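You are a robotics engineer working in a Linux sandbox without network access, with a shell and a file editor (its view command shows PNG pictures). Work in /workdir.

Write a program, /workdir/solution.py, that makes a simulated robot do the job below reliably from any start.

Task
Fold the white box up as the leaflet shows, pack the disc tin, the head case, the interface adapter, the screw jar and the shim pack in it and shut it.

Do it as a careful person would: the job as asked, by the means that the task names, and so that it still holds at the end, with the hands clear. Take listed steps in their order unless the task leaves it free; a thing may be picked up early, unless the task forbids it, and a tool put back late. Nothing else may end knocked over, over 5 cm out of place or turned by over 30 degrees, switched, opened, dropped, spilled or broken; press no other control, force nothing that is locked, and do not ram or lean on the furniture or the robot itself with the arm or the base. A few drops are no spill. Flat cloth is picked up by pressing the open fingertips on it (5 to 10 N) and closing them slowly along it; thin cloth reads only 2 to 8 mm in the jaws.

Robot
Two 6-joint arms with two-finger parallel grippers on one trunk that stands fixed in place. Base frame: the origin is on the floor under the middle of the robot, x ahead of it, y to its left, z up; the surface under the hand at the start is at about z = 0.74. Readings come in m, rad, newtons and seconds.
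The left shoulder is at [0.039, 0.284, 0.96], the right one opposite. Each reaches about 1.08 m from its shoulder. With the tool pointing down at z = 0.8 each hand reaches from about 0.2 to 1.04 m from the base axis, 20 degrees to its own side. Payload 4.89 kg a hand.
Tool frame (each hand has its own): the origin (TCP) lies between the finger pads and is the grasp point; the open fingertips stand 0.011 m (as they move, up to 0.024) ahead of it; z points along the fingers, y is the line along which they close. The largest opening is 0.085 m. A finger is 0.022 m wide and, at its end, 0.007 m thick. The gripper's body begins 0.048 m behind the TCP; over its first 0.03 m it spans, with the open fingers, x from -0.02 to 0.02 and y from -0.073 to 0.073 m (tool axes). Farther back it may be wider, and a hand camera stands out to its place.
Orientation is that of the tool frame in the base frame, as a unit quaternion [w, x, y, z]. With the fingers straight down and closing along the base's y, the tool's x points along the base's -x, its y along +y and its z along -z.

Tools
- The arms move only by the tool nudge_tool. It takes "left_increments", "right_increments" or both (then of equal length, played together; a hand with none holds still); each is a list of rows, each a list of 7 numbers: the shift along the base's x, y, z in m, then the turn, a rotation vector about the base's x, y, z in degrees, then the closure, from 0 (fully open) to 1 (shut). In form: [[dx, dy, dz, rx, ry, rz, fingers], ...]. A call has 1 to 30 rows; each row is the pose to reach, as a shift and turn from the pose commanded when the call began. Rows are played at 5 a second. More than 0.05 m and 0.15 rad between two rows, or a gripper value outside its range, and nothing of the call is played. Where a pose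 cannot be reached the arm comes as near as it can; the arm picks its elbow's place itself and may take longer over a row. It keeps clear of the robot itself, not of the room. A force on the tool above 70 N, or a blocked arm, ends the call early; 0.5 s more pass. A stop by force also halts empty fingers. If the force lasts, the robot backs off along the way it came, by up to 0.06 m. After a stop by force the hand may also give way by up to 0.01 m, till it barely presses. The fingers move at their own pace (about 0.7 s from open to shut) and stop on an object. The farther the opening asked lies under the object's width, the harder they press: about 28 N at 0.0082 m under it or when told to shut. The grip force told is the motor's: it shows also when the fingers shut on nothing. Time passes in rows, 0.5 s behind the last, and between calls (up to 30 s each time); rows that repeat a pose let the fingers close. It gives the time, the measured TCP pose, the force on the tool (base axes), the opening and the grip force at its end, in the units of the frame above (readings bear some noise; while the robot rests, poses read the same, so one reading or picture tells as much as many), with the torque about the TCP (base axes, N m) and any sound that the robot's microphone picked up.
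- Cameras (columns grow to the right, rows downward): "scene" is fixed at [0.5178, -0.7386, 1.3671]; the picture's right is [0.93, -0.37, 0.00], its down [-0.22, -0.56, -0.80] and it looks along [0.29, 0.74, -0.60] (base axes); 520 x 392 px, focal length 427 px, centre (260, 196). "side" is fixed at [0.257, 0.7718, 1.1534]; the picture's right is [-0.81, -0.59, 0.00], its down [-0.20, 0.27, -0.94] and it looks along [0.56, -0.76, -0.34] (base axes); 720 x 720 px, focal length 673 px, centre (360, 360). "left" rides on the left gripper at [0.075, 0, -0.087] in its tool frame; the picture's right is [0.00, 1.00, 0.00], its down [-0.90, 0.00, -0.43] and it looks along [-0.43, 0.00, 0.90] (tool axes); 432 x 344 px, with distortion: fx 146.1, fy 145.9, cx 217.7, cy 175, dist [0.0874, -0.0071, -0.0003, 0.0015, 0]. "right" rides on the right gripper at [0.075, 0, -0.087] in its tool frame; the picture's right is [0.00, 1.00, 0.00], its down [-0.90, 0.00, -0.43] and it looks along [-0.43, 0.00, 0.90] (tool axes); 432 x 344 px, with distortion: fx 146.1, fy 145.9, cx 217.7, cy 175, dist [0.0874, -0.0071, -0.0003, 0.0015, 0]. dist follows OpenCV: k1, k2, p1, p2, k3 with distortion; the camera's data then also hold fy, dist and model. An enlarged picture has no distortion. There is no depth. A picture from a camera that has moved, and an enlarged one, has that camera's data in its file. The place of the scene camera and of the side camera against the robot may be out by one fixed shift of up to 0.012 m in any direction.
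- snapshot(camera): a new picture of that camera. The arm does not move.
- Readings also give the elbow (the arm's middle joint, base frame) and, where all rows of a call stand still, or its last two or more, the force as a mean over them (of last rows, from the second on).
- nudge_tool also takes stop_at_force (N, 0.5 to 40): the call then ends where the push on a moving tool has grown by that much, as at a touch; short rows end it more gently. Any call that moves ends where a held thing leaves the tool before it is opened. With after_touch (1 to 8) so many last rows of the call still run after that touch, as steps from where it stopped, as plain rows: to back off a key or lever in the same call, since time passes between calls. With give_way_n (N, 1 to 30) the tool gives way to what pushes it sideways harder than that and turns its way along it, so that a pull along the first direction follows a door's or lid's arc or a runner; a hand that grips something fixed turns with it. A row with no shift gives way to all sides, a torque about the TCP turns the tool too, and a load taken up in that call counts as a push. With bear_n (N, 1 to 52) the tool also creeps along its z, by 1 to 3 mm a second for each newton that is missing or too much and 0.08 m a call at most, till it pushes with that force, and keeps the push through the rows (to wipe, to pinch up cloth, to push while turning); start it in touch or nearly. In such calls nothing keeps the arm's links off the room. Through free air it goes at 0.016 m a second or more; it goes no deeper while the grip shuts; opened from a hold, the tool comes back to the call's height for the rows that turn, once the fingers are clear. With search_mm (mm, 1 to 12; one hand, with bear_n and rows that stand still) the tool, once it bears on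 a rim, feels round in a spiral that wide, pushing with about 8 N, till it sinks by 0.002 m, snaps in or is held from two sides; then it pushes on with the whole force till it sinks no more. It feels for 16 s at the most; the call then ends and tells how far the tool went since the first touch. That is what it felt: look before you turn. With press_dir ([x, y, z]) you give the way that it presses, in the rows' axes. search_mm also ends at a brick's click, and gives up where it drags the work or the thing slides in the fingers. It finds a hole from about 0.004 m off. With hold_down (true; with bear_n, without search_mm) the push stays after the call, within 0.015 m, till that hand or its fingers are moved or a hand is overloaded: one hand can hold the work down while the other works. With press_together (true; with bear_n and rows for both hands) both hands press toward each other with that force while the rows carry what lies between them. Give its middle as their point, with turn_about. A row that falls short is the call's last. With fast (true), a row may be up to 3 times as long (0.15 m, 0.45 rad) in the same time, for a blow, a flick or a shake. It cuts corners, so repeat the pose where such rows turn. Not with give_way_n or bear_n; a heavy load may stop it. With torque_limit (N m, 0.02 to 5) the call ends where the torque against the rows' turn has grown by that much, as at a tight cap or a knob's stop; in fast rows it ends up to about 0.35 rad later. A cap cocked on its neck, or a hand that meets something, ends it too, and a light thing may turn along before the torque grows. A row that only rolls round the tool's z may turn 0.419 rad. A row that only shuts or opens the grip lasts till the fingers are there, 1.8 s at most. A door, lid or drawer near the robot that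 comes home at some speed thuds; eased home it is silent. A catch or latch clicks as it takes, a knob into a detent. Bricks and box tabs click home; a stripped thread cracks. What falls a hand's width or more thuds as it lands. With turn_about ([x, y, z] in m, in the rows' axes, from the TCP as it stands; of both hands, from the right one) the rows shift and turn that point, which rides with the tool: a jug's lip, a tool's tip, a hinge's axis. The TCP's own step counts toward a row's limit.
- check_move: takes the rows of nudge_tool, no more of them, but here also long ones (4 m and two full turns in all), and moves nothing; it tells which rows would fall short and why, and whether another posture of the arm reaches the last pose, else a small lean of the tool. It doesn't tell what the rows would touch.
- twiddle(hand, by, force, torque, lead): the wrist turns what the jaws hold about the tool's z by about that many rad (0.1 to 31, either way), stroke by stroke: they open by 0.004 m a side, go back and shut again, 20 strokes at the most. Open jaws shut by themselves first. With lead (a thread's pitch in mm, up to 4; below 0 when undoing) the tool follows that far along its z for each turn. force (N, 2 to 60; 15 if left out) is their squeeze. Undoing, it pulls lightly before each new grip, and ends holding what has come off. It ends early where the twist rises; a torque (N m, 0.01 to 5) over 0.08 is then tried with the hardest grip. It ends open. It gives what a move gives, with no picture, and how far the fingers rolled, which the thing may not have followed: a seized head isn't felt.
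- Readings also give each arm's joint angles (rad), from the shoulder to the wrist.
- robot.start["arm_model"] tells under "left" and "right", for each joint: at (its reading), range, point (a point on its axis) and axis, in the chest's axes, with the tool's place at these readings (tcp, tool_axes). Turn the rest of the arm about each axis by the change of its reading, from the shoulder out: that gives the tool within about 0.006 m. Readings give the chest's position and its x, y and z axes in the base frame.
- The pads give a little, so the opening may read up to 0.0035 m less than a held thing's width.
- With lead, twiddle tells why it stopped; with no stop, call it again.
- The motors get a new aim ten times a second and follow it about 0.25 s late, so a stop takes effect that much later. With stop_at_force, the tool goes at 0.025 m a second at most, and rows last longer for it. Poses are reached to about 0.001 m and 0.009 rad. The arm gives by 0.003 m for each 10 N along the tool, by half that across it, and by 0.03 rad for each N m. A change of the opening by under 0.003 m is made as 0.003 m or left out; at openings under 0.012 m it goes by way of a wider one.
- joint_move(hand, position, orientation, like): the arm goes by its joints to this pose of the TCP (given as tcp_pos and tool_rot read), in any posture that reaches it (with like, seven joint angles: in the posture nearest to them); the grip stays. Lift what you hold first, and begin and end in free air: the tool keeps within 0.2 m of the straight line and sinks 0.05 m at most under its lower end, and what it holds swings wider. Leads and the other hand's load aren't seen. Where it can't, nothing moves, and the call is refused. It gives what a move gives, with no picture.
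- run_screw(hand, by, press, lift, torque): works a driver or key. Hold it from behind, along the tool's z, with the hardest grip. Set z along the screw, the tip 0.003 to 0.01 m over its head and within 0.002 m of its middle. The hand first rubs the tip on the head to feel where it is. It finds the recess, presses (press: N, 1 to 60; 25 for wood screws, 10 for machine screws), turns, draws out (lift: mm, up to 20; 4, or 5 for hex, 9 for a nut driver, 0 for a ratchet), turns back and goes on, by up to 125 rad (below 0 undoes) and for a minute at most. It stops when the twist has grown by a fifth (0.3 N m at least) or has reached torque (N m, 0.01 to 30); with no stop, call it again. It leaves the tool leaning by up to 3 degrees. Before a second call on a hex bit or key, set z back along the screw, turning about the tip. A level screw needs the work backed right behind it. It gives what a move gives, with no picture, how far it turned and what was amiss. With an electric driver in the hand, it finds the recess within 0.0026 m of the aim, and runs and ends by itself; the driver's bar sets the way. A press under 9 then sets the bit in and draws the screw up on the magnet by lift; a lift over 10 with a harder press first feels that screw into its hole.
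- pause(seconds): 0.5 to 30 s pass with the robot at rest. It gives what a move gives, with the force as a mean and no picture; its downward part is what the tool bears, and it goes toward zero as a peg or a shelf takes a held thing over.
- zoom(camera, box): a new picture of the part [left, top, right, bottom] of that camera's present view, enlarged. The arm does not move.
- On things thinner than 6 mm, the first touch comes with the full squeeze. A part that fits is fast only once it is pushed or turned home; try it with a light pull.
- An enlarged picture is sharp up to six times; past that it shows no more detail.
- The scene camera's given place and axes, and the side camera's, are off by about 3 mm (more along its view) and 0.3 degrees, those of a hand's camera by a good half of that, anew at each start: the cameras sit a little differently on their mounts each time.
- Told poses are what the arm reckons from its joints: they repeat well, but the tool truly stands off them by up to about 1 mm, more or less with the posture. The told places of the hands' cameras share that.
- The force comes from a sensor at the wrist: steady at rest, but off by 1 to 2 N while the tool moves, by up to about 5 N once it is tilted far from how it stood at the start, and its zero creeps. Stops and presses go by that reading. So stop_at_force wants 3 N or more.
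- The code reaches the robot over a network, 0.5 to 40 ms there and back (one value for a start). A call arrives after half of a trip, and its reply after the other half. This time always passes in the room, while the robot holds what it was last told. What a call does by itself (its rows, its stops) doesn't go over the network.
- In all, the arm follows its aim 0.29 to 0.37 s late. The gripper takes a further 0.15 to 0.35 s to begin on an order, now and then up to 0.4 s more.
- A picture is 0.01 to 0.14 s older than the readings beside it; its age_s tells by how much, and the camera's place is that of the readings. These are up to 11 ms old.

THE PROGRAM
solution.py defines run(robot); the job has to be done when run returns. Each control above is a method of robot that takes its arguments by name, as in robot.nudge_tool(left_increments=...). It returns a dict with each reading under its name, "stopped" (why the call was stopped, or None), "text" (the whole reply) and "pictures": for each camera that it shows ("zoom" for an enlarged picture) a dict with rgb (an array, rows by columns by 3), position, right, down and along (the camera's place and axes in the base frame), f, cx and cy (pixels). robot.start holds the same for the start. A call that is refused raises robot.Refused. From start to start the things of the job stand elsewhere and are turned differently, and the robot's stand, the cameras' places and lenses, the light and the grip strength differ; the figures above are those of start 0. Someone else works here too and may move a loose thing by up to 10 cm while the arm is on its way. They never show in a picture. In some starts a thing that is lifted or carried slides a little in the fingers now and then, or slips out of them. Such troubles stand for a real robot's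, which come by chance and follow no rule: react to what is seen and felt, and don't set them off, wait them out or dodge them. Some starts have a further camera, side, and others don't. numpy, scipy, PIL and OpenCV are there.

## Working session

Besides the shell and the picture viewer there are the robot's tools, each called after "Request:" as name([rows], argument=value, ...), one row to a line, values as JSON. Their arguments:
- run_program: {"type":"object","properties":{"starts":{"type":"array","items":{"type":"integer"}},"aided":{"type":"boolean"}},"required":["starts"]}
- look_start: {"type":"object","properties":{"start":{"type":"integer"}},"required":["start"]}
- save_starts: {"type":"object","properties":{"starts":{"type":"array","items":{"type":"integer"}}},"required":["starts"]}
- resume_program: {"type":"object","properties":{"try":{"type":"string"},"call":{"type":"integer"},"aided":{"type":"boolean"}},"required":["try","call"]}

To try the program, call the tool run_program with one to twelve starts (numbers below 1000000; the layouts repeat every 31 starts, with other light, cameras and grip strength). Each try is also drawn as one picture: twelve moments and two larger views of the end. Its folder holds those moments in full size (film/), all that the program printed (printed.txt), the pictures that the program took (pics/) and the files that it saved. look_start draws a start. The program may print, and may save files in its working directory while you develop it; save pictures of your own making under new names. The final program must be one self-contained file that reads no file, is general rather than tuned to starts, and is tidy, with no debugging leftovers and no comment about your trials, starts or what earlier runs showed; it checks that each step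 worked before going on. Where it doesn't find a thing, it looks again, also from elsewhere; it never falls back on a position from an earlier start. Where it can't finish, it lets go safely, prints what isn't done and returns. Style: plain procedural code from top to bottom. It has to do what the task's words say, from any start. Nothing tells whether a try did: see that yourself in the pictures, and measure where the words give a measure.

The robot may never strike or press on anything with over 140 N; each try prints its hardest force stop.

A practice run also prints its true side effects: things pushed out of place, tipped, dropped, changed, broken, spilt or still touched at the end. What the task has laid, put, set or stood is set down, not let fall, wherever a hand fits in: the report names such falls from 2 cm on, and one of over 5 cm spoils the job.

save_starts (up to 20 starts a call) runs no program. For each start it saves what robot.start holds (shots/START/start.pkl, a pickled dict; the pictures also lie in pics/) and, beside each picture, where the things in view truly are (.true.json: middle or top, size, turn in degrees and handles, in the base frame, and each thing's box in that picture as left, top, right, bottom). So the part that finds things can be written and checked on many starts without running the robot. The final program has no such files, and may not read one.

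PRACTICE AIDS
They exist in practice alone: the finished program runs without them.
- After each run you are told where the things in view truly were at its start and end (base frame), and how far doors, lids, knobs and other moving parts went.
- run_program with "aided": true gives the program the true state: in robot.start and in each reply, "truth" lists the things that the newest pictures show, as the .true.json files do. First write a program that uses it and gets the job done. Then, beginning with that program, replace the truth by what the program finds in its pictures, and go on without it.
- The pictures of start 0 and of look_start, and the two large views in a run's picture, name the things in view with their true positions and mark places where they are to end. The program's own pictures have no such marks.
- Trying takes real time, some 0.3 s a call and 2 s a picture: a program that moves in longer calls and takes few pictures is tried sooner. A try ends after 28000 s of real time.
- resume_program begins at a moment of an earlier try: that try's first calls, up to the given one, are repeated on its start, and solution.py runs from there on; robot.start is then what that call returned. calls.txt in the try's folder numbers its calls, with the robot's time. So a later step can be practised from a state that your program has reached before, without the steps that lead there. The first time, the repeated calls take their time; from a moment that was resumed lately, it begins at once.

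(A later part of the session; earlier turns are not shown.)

View /workdir/m.png

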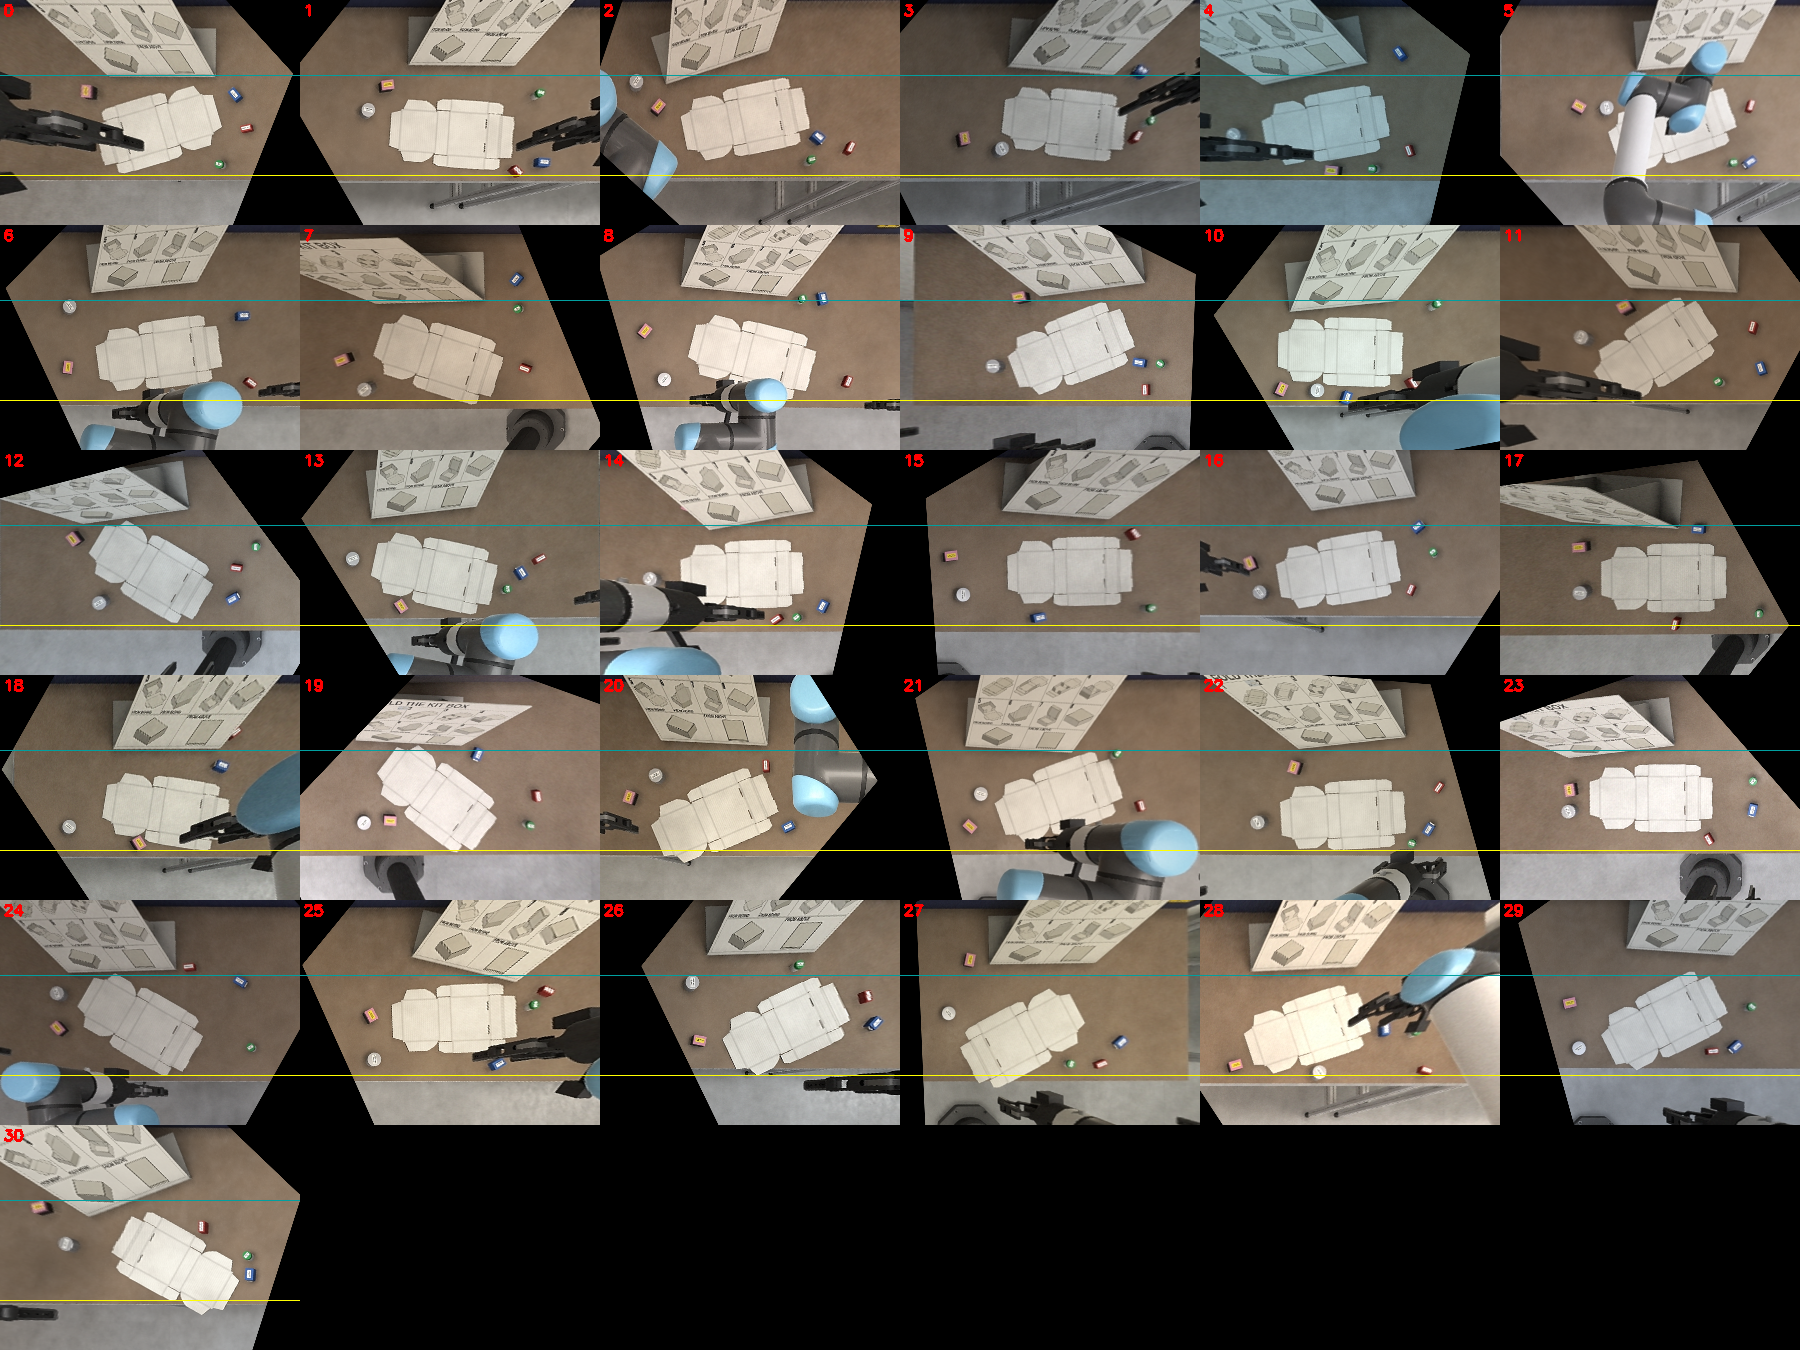

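```bash
cd /workdir; cut -c1-210 runs/017_start1/log.txt | head -32; echo; cut -c1-230 runs/019_start1/log.txt; echo; cut -c1-200 runs/021_start1/log.txt | head -14; echo; cut -c1-200 runs/026_start1/log.txt;  echo; cut -c1-220 runs/027_start1/log.txt; tail -12 runs/019_start1/solution.py; tail -8 runs/021_start1/solution.py; tail -5 runs/026_start1/solution.py
```

```text
[4] clamped  l p[  0 318  12] F[-0.5  7.4  4.4] r p[   0 -183   13] F[ 0.6 -1.7  4. ] ([0.648, 0.049, 0.742], -1.0, 0) 
[5] carried  l p[ -1 313  11] F[1.1 5.7 0.4] r p[   0 -181   12] F[0.2 2.6 9.9] ([0.639, -0.006, 0.741], 0.0, 0) 
[6] free  l p[  0 320 101] F[0.  0.1 0.4] r p[  -1 -194   97] F[0.3 0.4 0.1] ([0.639, -0.006, 0.742], 0.0, 0) 
[12] seesaw  l p[162  46  68] F[ 1.  -2.4  3.3] r p[-105    2   15] F[ 1.5 -0.4  2.4] ([0.635, -0.006, 0.76], 0.0, 19) 
[14] released  l p[138  45  28] F[ 0.7 -2.   3.6] r p[-105    1   46] F[ 0.9 -0.3  0.2] ([0.636, -0.006, 0.752], 1.0, 10) 
[17] held  l p[138  45  27] F[ 2.6 -1.8  3.7] r p[ 11 -38  28] F[-2.1 -0.7 22.8] ([0.635, -0.005, 0.741], 1.0, 0) RiSi 32
[18] far side  l p[82 46 38] F[ 7.1 -2.2  6.3] ([0.635, -0.005, 0.741], 1.0, 0) RiSi 136
[19] rest  l p[147  45 105] F[-0.1 -1.8  3.6] ([0.635, -0.005, 0.741], 2.0, 0) RiSi 70
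[21] near side  l p[-84  41  38] F[-6.7 -0.2  3.3] ([0.636, -0.005, 0.741], 1.0, 0) LeSi 135, RiSi 70
[22] rest  l p[-150   42  106] F[-0.9 -1.8  0.1] ([0.636, -0.005, 0.741], 1.0, 0) LeSi 69, RiSi 70
  # 25 ['stops so far: 1, the hardest at 70 N', 'stopped in row 13 (left hand): the force on the tool passed its limit at 70 N (the readings are from after the stop); the commanded pose is now the measured one'
  # 26 ['stops so far: 1, the hardest at 70 N']
[26] ear  l p[-53  57  41] F[-2.3  2.8  3.6] ([0.656, -0.02, 0.741], -5.0, 0) LeSi 132, RiSi 69
  # 27 ['stops so far: 1, the hardest at 70 N']
[27] rest  l p[-70 107 122] F[-0.2 -0.1 -0.4] ([0.659, -0.019, 0.741], -6.0, 0) LeSi 74, RiSi 69
  # 28 ['stops so far: 1, the hardest at 70 N']
  # 29 ['stops so far: 1, the hardest at 70 N']
[29] ear  l p[54 56 41] F[-0.1  0.3  0.4] ([0.659, -0.019, 0.741], -6.0, 0) LeSi 74, RiSi 69
  # 30 ['stops so far: 1, the hardest at 70 N']
[30] rest  l p[ 69 107 122] F[-0.2 -0.4 -0.1] ([0.659, -0.019, 0.741], -6.0, 0) LeSi 74, RiSi 69

[2] seesaw  l p[162  46  68] F[ 0.6 -2.8  3.6] r p[-105    2   15] F[ 1.3 -1.   2.3] ([0.635, -0.006, 0.76], 0.0, 18) 
[4] released  l p[138  46  27] F[ 0.6 -1.7  3.3] r p[-105    2   46] F[ 0.9 -1.   0.9] ([0.636, -0.006, 0.751], 1.0, 10) 
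[7] held  l p[138  46  27] F[ 2.4 -1.8  3.1] r p[ 11 -38  28] F[-1.8 -0.5 23.3] ([0.635, -0.006, 0.741], 1.0, 0) RiSi 32
[9] far side  l p[80 46 37] F[ 6.6 -1.3  6.1] ([0.635, -0.006, 0.741], 2.0, 0) RiBaEa -7, RiFrEa -7, RiSi 138
[10] rest  l p[148  45 105] F[-0.3 -2.1  3.7] ([0.635, -0.006, 0.741], 2.0, 0) RiSi 82
[13] near side  l p[-81  42  37] F[-6.1 -0.7  4.5] ([0.637, -0.006, 0.741], 1.0, 0) LeBaEa -7, LeFrEa -7, LeSi 138, RiSi 82
[14] rest  l p[-151   42  106] F[-0.1 -2.   0.5] ([0.637, -0.006, 0.741], 1.0, 0) LeSi 82, RiSi 82
[16] ear  l p[-55  46  40] F[0.5 0.1 0.9] ([0.637, -0.006, 0.741], 1.0, 0) LeBaEa 149, LeSi 80, RiSi 82
[17] rest  l p[-59 105 110] F[-0.2 -0.6 -0.3] ([0.637, -0.006, 0.741], 1.0, 0) LeBaEa 75, LeSi 79, RiSi 82
[19] ear  l p[55 46 40] F[-0.1  0.5  0.8] ([0.637, -0.006, 0.741], 1.0, 0) LeBaEa 75?, LeSi 79, RiBaEa 146, RiSi 81
[20] rest  l p[ 60 105 110] F[-0.4 -0.7  0.9] ([0.637, -0.006, 0.741], 1.0, 0) LeBaEa 75?, LeSi 79, RiBaEa 74, RiSi 79
[24] swapped  l p[21 46 29] F[-7.5  1.2 24.6] r p[ 13 -38  96] F[ 1.2 -0.   0.5] ([0.637, -0.006, 0.741], 1.0, 0) LeBaEa 75, LeSi 79, RiBaEa 74, RiSi 79
[27] ear  r p[ 55 -45  40] F[-0.  -0.5  0.1] ([0.637, -0.006, 0.741], 1.0, 0) LeBaEa 75, LeSi 78, RiBaEa 74, RiFrEa 147, RiSi 79
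[28] rest  r p[  60 -106  109] F[0.7 0.7 0.7] ([0.637, -0.006, 0.741], 1.0, 0) LeBaEa 75, LeSi 78, RiBaEa 74, RiFrEa 83, RiSi 78
[31] ear  r p[-54 -46  39] F[ 0.2 -0.6  0.8] ([0.637, -0.006, 0.741], 1.0, 0) LeBaEa 75, LeFrEa 147, LeSi 81, RiBaEa 74, RiFrEa 83, RiSi 78
[32] rest  r p[ -60 -106  110] F[ 1.9 -0.1 -0.8] ([0.637, -0.006, 0.741], 1.0, 0) LeBaEa 75, LeFrEa 84, LeSi 79, RiBaEa 74, RiFrEa 83, RiSi 78
[36] front up  r p[ -29 -102  101] F[ 1.5 -1.9  2. ] ([0.647, -0.009, 0.741], 8.0, 0) FrWa 87, InWa 4, LeBaEa 75, LeFrEa 89, LeSi 79, RiBaEa 74, RiFrEa 89, RiSi 78, WaTo 4
[37] roll 15  r p[-31 -82 108] F[ 1.2 -3.7  0.6] ([0.647, -0.009, 0.741], 8.0, 0) FrWa 93, InWa 9, LeBaEa 75, LeFrEa 106, LeSi 78, RiBaEa 74, RiFrEa 105, RiSi 78, WaTo 11
[38] roll 30  r p[-31 -67 108] F[ 1.1 -4.5  0.8] ([0.647, -0.009, 0.741], 8.0, 0) FrWa 95, InWa 13, LeBaEa 75, LeFrEa 120, LeSi 78, RiBaEa 74, RiFrEa 118, RiSi 77, WaTo 19
[39] roll 45  r p[-29 -54 101] F[ 0.2 -3.7  2.3] ([0.647, -0.009, 0.741], 8.0, 0) FrWa 96, InWa 13, LeBaEa 75, LeFrEa 120, LeSi 76, RiBaEa 74, RiFrEa 122, RiSi 77, WaTo 35
[40] roll 60  r p[-30 -45  95] F[ 1.5 -3.3  2.4] ([0.647, -0.009, 0.741], 8.0, 0) FrWa 96, InWa 13, LeBaEa 75, LeFrEa 120, LeSi 76, RiBaEa 74, RiFrEa 123, RiSi 77, WaTo 47
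[41] roll 75  r p[-30 -41  87] F[-0.1 -5.9  9.5] ([0.647, -0.009, 0.741], 8.0, 0) FrWa 96, InWa 16, LeBaEa 75, LeFrEa 121, LeSi 76, RiBaEa 74, RiFrEa 126, RiSi 76, WaTo 53
[42] roll 90  r p[-30 -39  83] F[ -7.9 -14.5  27.1] ([0.647, -0.009, 0.741], 8.0, 0) FrWa 96, InWa 35, LeBaEa 75, LeFrEa 122, LeSi 77, RiBaEa 74, RiFrEa 126, RiSi 76, WaTo 41
[43] roll 105  r p[-30 -39  81] F[-14.3 -21.3  55.9] ([0.647, -0.009, 0.741], 8.0, 0) FrWa 96, InWa 43, LeBaEa 75, LeFrEa 122, LeSi 78, RiBaEa 74, RiFrEa 126, RiSi 77, WaTo 37
  # 44 ['stops so far: 1, the hardest at 83 N', 'stopped in row 3 (right hand): the force on the tool passed its limit at 83 N (the readings are from after the stop); the commanded pose is now the measured one']
[44] roll 120  r p[-28 -38  83] F[0.5 0.1 9.4] ([0.647, -0.009, 0.741], 8.0, 0) FrWa 95, InWa 38, LeBaEa 75, LeFrEa 120, LeSi 78, RiBaEa 74, RiFrEa 121, RiSi 78, WaTo 42
  # 45 ['stops so far: 1, the hardest at 83 N']
[45] roll 135  r p[-28 -39  79] F[-6.1  1.3 59.8] ([0.647, -0.009, 0.741], 8.0, 0) FrWa 95, InWa 54, LeBaEa 75, LeFrEa 120, LeSi 79, RiBaEa 74, RiFrEa 121, RiSi 79, WaTo 31
  # 46 ['stops so far: 2, the hardest at 83 N', 'stopped in row 3 (right hand): the force on the tool passed its limit at 82 N (the readings are from after the stop); the commanded pose is now the measured one']
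[46] roll 150  r p[-27 -39  80] F[-0.5 -1.2  6.6] ([0.647, -0.009, 0.741], 8.0, 0) FrWa 94, InWa 47, LeBaEa 75, LeFrEa 120, LeSi 80, RiBaEa 74, RiFrEa 120, RiSi 80, WaTo 39
  # 49 ['stops so far: 2, the hardest at 83 N']
[49] end  l p[24 46 29] F[-1.6  0.3  4.5] r p[-27 -39 146] F[ 1.  -0.3 -0.5] ([0.647, -0.009, 0.741], 8.0, 0) FrWa 54, InWa 25, LeBaEa 75, LeFrEa 84, LeSi 80, RiBaEa 74, RiFrEa 83, RiSi 80, WaTo 24

[1] fork  r p[ -85 -165   12] F[ 2.1 -0.4  0. ] ([0.637, -0.006, 0.741], 1.0, 0) LeBaEa 75, LeFrEa 84, LeSi 79, RiBaEa 74, RiFrEa 83?, RiSi 78
[2] wall up  r p[-88 -80  91] F[ 1.7 -1.6  0.1] ([0.637, -0.006, 0.741], 1.0, 0) FrWa 75, InWa 5, LeBaEa 75, LeFrEa 86, LeSi 79, RiBaEa 74, RiFrEa 83?, RiSi 78, WaTo 6
[3] gripped 3.3  r p[-88 -80  91] F[ 0.6 -2.7  2.4] ([0.637, -0.006, 0.741], 1.0, 0) FrWa 87, LeBaEa 75, LeFrEa 89, LeSi 79, RiBaEa 74, RiFrEa 83?, RiSi 78
[4] bent  r p[-88 -48  83] F[-4.1 -3.2  4.2] ([0.637, -0.006, 0.741], 1.0, 0) FrWa 94, InWa 14, LeBaEa 75, LeFrEa 114, LeSi 78, RiBaEa 74, RiFrEa 83?, RiSi 78, WaTo 20
[5] back  r p[-88 -89  71] F[-4.2 -1.2  5. ] ([0.638, -0.006, 0.741], 1.0, 0) FrWa 46, InWa 15, LeBaEa 75, LeFrEa 84, LeSi 78, RiBaEa 74, RiFrEa 83?, RiSi 78, WaTo 63
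[7] creased 3.0  r p[-87 -90  29] F[-3.1  1.2  3.1] ([0.638, -0.006, 0.741], 1.0, 0) FrWa 6, InWa 11, LeBaEa 75, LeFrEa 88, LeSi 78, RiBaEa 74, RiFrEa 83?, RiSi 78, WaTo 131
[11] let go  r p[-142 -101   62] F[ 1.5 -0.6 -0.5] ([0.638, -0.006, 0.741], 1.0, 0) FrWa 29, InWa 3, LeBaEa 75, LeFrEa 84, LeSi 78, RiBaEa 74, RiFrEa 83, RiSi 78, WaTo 86?
[13] behind  r p[   0 -106   47] F[ 3.  -0.7  1.7] ([0.638, -0.006, 0.741], 1.0, 0) FrWa 29, InWa 3, LeBaEa 75, LeFrEa 84, LeSi 78?, RiBaEa 74, RiFrEa 83, RiSi 78, WaTo 76
[14] wall up  r p[  0 -56  67] F[ 0.8 -6.2  1.4] ([0.638, -0.006, 0.741], 1.0, 0) FrWa 80, InWa 2, LeBaEa 75, LeFrEa 94, LeSi 78?, RiBaEa 74, RiFrEa 95, RiSi 78, WaTo 68
[16] close 66 67.3 1.9  r p[  1 -64  64] F[ 3.6 -5.7  3.4] ([0.638, -0.006, 0.741], 1.0, 0) FrWa 86, InWa 2, LeBaEa 75, LeFrEa 99, LeSi 78?, RiBaEa 74, RiFrEa 100, RiSi 78, WaTo 64
[17] close 54 60.3 12.9  r p[  1 -74  60] F[ 6.1 -9.9  3.7] ([0.638, -0.006, 0.741], 1.0, 0) FrWa 72, InWa 4, LeBaEa 75, LeFrEa 89, LeSi 78?, RiBaEa 74, RiFrEa 89, RiSi 80, WaTo 78
[18] close 47 58.5 22.3  r p[  0 -75  59] F[  4.1 -15.4   8.2] ([0.638, -0.006, 0.741], 1.0, 0) FrWa 69, InWa 5, LeBaEa 75, LeFrEa 89, LeSi 78?, RiBaEa 74, RiFrEa 90, RiSi 81, WaTo 83
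[19] close 41 55.1 19.5  r p[  0 -70  54] F[  3.4 -13.6  10.6] ([0.638, -0.006, 0.741], 1.0, 0) FrWa 70, InWa 7, LeBaEa 75, LeFrEa 95, LeSi 78?, RiBaEa 74, RiFrEa 95, RiSi 87, WaTo 94
[20] close 32 53.3 19.1  r p[  0 -64  47] F[ 3.8 -7.3 13.3] ([0.638, -0.006, 0.741], 1.0, 0) FrWa 73, InWa 17, LeBaEa 75, LeFrEa 99, LeSi 78?, RiBaEa 74, RiFrEa 99, RiSi 90, WaTo 91

[1] behind  r p[   0 -109   50] F[ 3.2 -1.   2.7] ([0.638, -0.006, 0.741], 1.0, 0) FrWa 29, InWa 3, LeBaEa 75, LeFrEa 84, LeSi 78, RiBaEa 74, RiFrEa 83, RiSi 78, WaTo 76
[2] nested 41.4 1.0  r p[  0 -84  65] F[ 2.8 -6.3  4.4] ([0.638, -0.006, 0.741], 1.0, 0) FrWa 86, InWa 2, LeBaEa 75, LeFrEa 98, LeSi 80, RiBaEa 74, RiFrEa 99, RiSi 79, WaTo 63
[3] close 90 35.9 2.6  r p[  1 -72  60] F[ 2.2 -3.6  4. ] ([0.638, -0.006, 0.741], 1.0, 0) FrWa 91, InWa 4, LeBaEa 75, LeFrEa 104, LeSi 90, RiBaEa 74, RiFrEa 104, RiSi 90, WaTo 88
[4] close 118 32.9 5.6  r p[  0 -67  61] F[-2.2 -4.6 19.5] ([0.638, -0.006, 0.741], 1.0, 0) FrWa 91, InWa 16, LeBaEa 75, LeFrEa 100, LeSi 92, RiBaEa 74, RiFrEa 100, RiSi 92, WaTo 92
  # 5 ['stopped in row 3 (right hand): the held thing left the tool; the commanded pose is now the measured one']
[6] close 129 31.8 2.4  r p[  0 -66  49] F[-0.4  0.6  1.2] ([0.638, -0.006, 0.741], 1.0, 0) FrWa 90, InWa 32, LeBaEa 75, LeFrEa 91, LeSi 91, RiBaEa 74, RiFrEa 91, RiSi 91, WaTo 98
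[7] close 140 31.8 2.2  r p[  1 -63  46] F[ 0.9 -1.2  5.6] ([0.638, -0.006, 0.741], 1.0, 0) FrWa 90, InWa 38, LeBaEa 75, LeFrEa 90, LeSi 91, RiBaEa 74, RiFrEa 90, RiSi 91, WaTo 99
[8] low 32.9 4.3  r p[  0 -62  27] F[ 0.8 -2.7  5. ] ([0.638, -0.006, 0.741], 1.0, 0) FrWa 90, InWa 51, LeBaEa 75, LeFrEa 90, LeSi 91, RiBaEa 74, RiFrEa 90, RiSi 91, WaTo 99
  # 9 ['stopped in row 2 (right hand): the held thing left the tool; the commanded pose is now the measured one']
[10] pinch 26 29.2 7.2  r p[  0 -69  27] F[ 2.8 15.8 -6.5] ([0.638, -0.008, 0.741], 2.0, 0) FrWa 89, InWa 62, LeBaEa 75, LeFrEa 90, LeSi 91, RiBaEa 74, RiFrEa 90, RiSi 91, WaTo 97
  # 11 ['stops so far: 1, the hardest at 70 N', 'stopped in row 2 (left hand): the force on the tool passed its limit at 70 N (the readings are from after the stop); the commanded pose is now the meas
[11] pinch 19 24.8 10.8  r p[  0 -72  30] F[ 0.4 -2.9  1.6] ([0.639, -0.011, 0.741], 2.0, 0) FrWa 89, InWa 68, LeBaEa 75, LeFrEa 90, LeSi 90, RiBaEa 74, RiFrEa 90, RiSi 90, WaTo 92
  # 12 ['stops so far: 1, the hardest at 70 N']
[12] pinch 13 21.5 20.1  r p[ -1 -72  31] F[ 1.4 -1.1  2.3] ([0.639, -0.011, 0.742], 1.0, 1) FrWa 89, InWa 80, LeBaEa 75, LeFrEa 90, LeSi 89, RiBaEa 74, RiFrEa 90, RiSi 89, WaTo 84
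  # 13 ['stops so far: 1, the hardest at 70 N']
[13] pinch 6 18.5 20.1  r p[ -1 -74  32] F[-1.1  1.8  1.4] ([0.639, -0.011, 0.743], 1.0, 1) FrWa 89, InWa 91, LeBaEa 75, LeFrEa 90, LeSi 89, RiBaEa 74, RiFrEa 90, RiSi 89, WaTo 78
  # 14 ['stops so far: 1, the hardest at 70 N']
[14] pinch 18.1 19.4  r p[ -1 -75  32] F[-1.2  0.7  2.2] ([0.639, -0.011, 0.743], 1.0, 1) FrWa 89, InWa 92, LeBaEa 75, LeFrEa 90, LeSi 89, RiBaEa 74, RiFrEa 90, RiSi 89, WaTo 77
  # 17 ['stops so far: 1, the hardest at 70 N']
[17] end  l p[20 43 29] F[-0.3  0.1  1.2] r p[ -1 -75 112] F[0.6 0.2 0.1] ([0.639, -0.012, 0.741], 1.0, 0) FrWa 89, InWa 94, LeBaEa 75, LeFrEa 90, LeSi 89, RiBaEa 74, RiFrEa 90, RiSi 89, WaTo 76

  # 1 ['stops so far: 1, the hardest at 70 N']
[1] ready  l p[  0 -33  32] F[-0.4  0.   0.8] r p[   0 -105   29] F[ 2.7 -0.9  2.2] ([0.639, -0.012, 0.741], 1.0, 0) FrWa 89, InWa 93, LeBaEa 75, LeFrEa 90, LeSi 89, RiBaEa 74, RiFrEa 90, RiSi 89, WaTo 76
  # 2 ['stops so far: 1, the hardest at 70 N']
[2] push -60  l p[ -1 -44  32] F[-0.5 -0.4  0.4] r p[   0 -102   29] F[ 1.9 -1.4  2. ] ([0.639, -0.012, 0.741], 1.0, 0) FrWa 89, InWa 93, LeBaEa 75, LeFrEa 90, LeSi 89, RiBaEa 74, RiFrEa 90, RiSi 89, WaTo 76
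  # 3 ['stops so far: 1, the hardest at 70 N']
[3] push -63  l p[  0 -44  31] F[0.4 3.7 0.8] r p[   0 -101   27] F[ 1.4 -5.2  2. ] ([0.639, -0.012, 0.741], 2.0, 0) FrWa 89, InWa 93, LeBaEa 75, LeFrEa 90, LeSi 89, RiBaEa 74, RiFrEa 90, RiSi 89, WaTo 76
  # 4 ['stops so far: 1, the hardest at 70 N']
[4] push -66  l p[  0 -47  31] F[-3.1 11.8  3.6] r p[   1 -102   28] F[  4.6 -13.    1.6] ([0.64, -0.014, 0.742], 1.0, 0) FrWa 89, InWa 94, LeBaEa 75, LeFrEa 90, LeSi 89, RiBaEa 74, RiFrEa 90, RiSi 89, WaTo 76
  # 5 ['heard: click, click', 'stops so far: 1, the hardest at 70 N']
[5] push -69  l p[  0 -51  31] F[-1.3 15.6  3.1] r p[  0 -99  29] F[  3.1 -17.4   1.7] ([0.639, -0.011, 0.742], 1.0, 0) FrWa 90, InWa 99, LeBaEa 75, LeFrEa 90, LeSi 89, RiBaEa 73, RiFrEa 90, RiSi 89, WaTo 81
  # 6 ['stops so far: 1, the hardest at 70 N']
[6] push -72  l p[  0 -53  31] F[-0.3 23.1  2.4] r p[   1 -100   28] F[  2.5 -24.6   1.5] ([0.64, -0.012, 0.742], 1.0, 0) FrWa 90, InWa 99, LeBaEa 75, LeFrEa 90, LeSi 89, RiBaEa 73, RiFrEa 90, RiSi 89, WaTo 81
  # 7 ['stops so far: 1, the hardest at 70 N']
[7] end  l p[ -1 -30 120] F[-0.5 -0.6  0.3] r p[  -1 -135  113] F[ 2.3 -1.2  1.7] ([0.639, -0.012, 0.741], 1.0, 0) FrWa 90, InWa 98, LeBaEa 75, LeFrEa 90, LeSi 89, RiBaEa 73, RiFrEa 90, RiSi 89, WaTo 81
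    for a in(15,30,45,60,75,90,105,120,135,150):
        t=np.radians(a); n=np.array([0,np.cos(t),-np.sin(t)]); T=np.array([-30,-76.7+6.8*min(1,np.sin(min(t,1.57))),49.5])
        play({F:[tipat(T+35*np.array([0,np.sin(t),np.cos(t)])-1.5*n,mix(R1,Rx(5)@DOWN,a/90),n)]},v=0.008); show('roll %d'%a,F)
    look('side')
def run(robot):
    init(robot); S['cams']={}; reframe()
    far_side(10); near_side(25)
    ear(B,-1,1); ear(B,1,1)
    swap(B,[20,48,3]); reframe()
    ear(F,1,-1,t=3); ear(F,-1,-1,t=3); look('side')
    front_up(); wait(4)
    play({F:[up(F,70)]}); show('end'); look('side')
    for w,t,z in((66,40,28),(54,40,27),(47,37,25),(41,27,24),(32,9,19),(21,0,17),(14,0,17)):
        play({F:[way((-79,z),t,w)]*2},v=0.006); show('close %d %.1f %s'%(w,S['r'][F+'_opening']*1000,S['r'][F+'_grip_force']),F)
        if np.linalg.norm(force(F))>35: break
    play({F:[at([0,-73.3,17],DOWN,g=1)]*4}); show('pinch %.1f %s'%(S['r'][F+'_opening']*1000,S['r'][F+'_grip_force']),F)
def run(robot):
    init(robot); S['cams']={}; reframe()
    prebend(); look('side'); reframe(); close_wall(); look('side')
    play({F:[up(F,0,0.65)]*3+[up(F,80)]}); show('end'); look('side')
    play({F:[(None,None,1)]*3}); tell('pinch')
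def run(robot):
    init(robot); S['cams']={}; reframe()
    close_wall(); look('side')
    play({F:[up(F,0,0.65)]*3+[up(F,80)]}); show('end'); look('side')
```

```bash
cd /workdir; ls; wc -l dev/*.py; cat mk.sh
```

```text
__pycache__
boxm.py
dev
dry.py
geo.py
layouts.pkl
m.png
mk.sh
mont.py
ortho.py
pics
runs
sheet0.png
sheet1.png
shots
solution.py
start0
survey.py
   17 dev/e1.py
   22 dev/e10.py
   18 dev/e11.py
   17 dev/e12.py
   11 dev/e13.py
   10 dev/e14.py
    9 dev/e15.py
    8 dev/e16.py
   14 dev/e17.py
    4 dev/e18.py
    3 dev/e18m.py
    7 dev/e19.py
   25 dev/e2.py
    9 dev/e20.py
    4 dev/e21.py
    5 dev/e22.py
    5 dev/e23.py
    3 dev/e24.py
    3 dev/e25.py
   31 dev/e3.py
   21 dev/e4.py
   29 dev/e5.py
   31 dev/e6.py
   31 dev/e7.py
   25 dev/e8.py
   21 dev/e9.py
  154 dev/lib0.py
  222 dev/st.py
  759 total
#!/bin/bash
cd /workdir/dev; cat "$@" > ../solution.py; python3 -m py_compile ../solution.py
```

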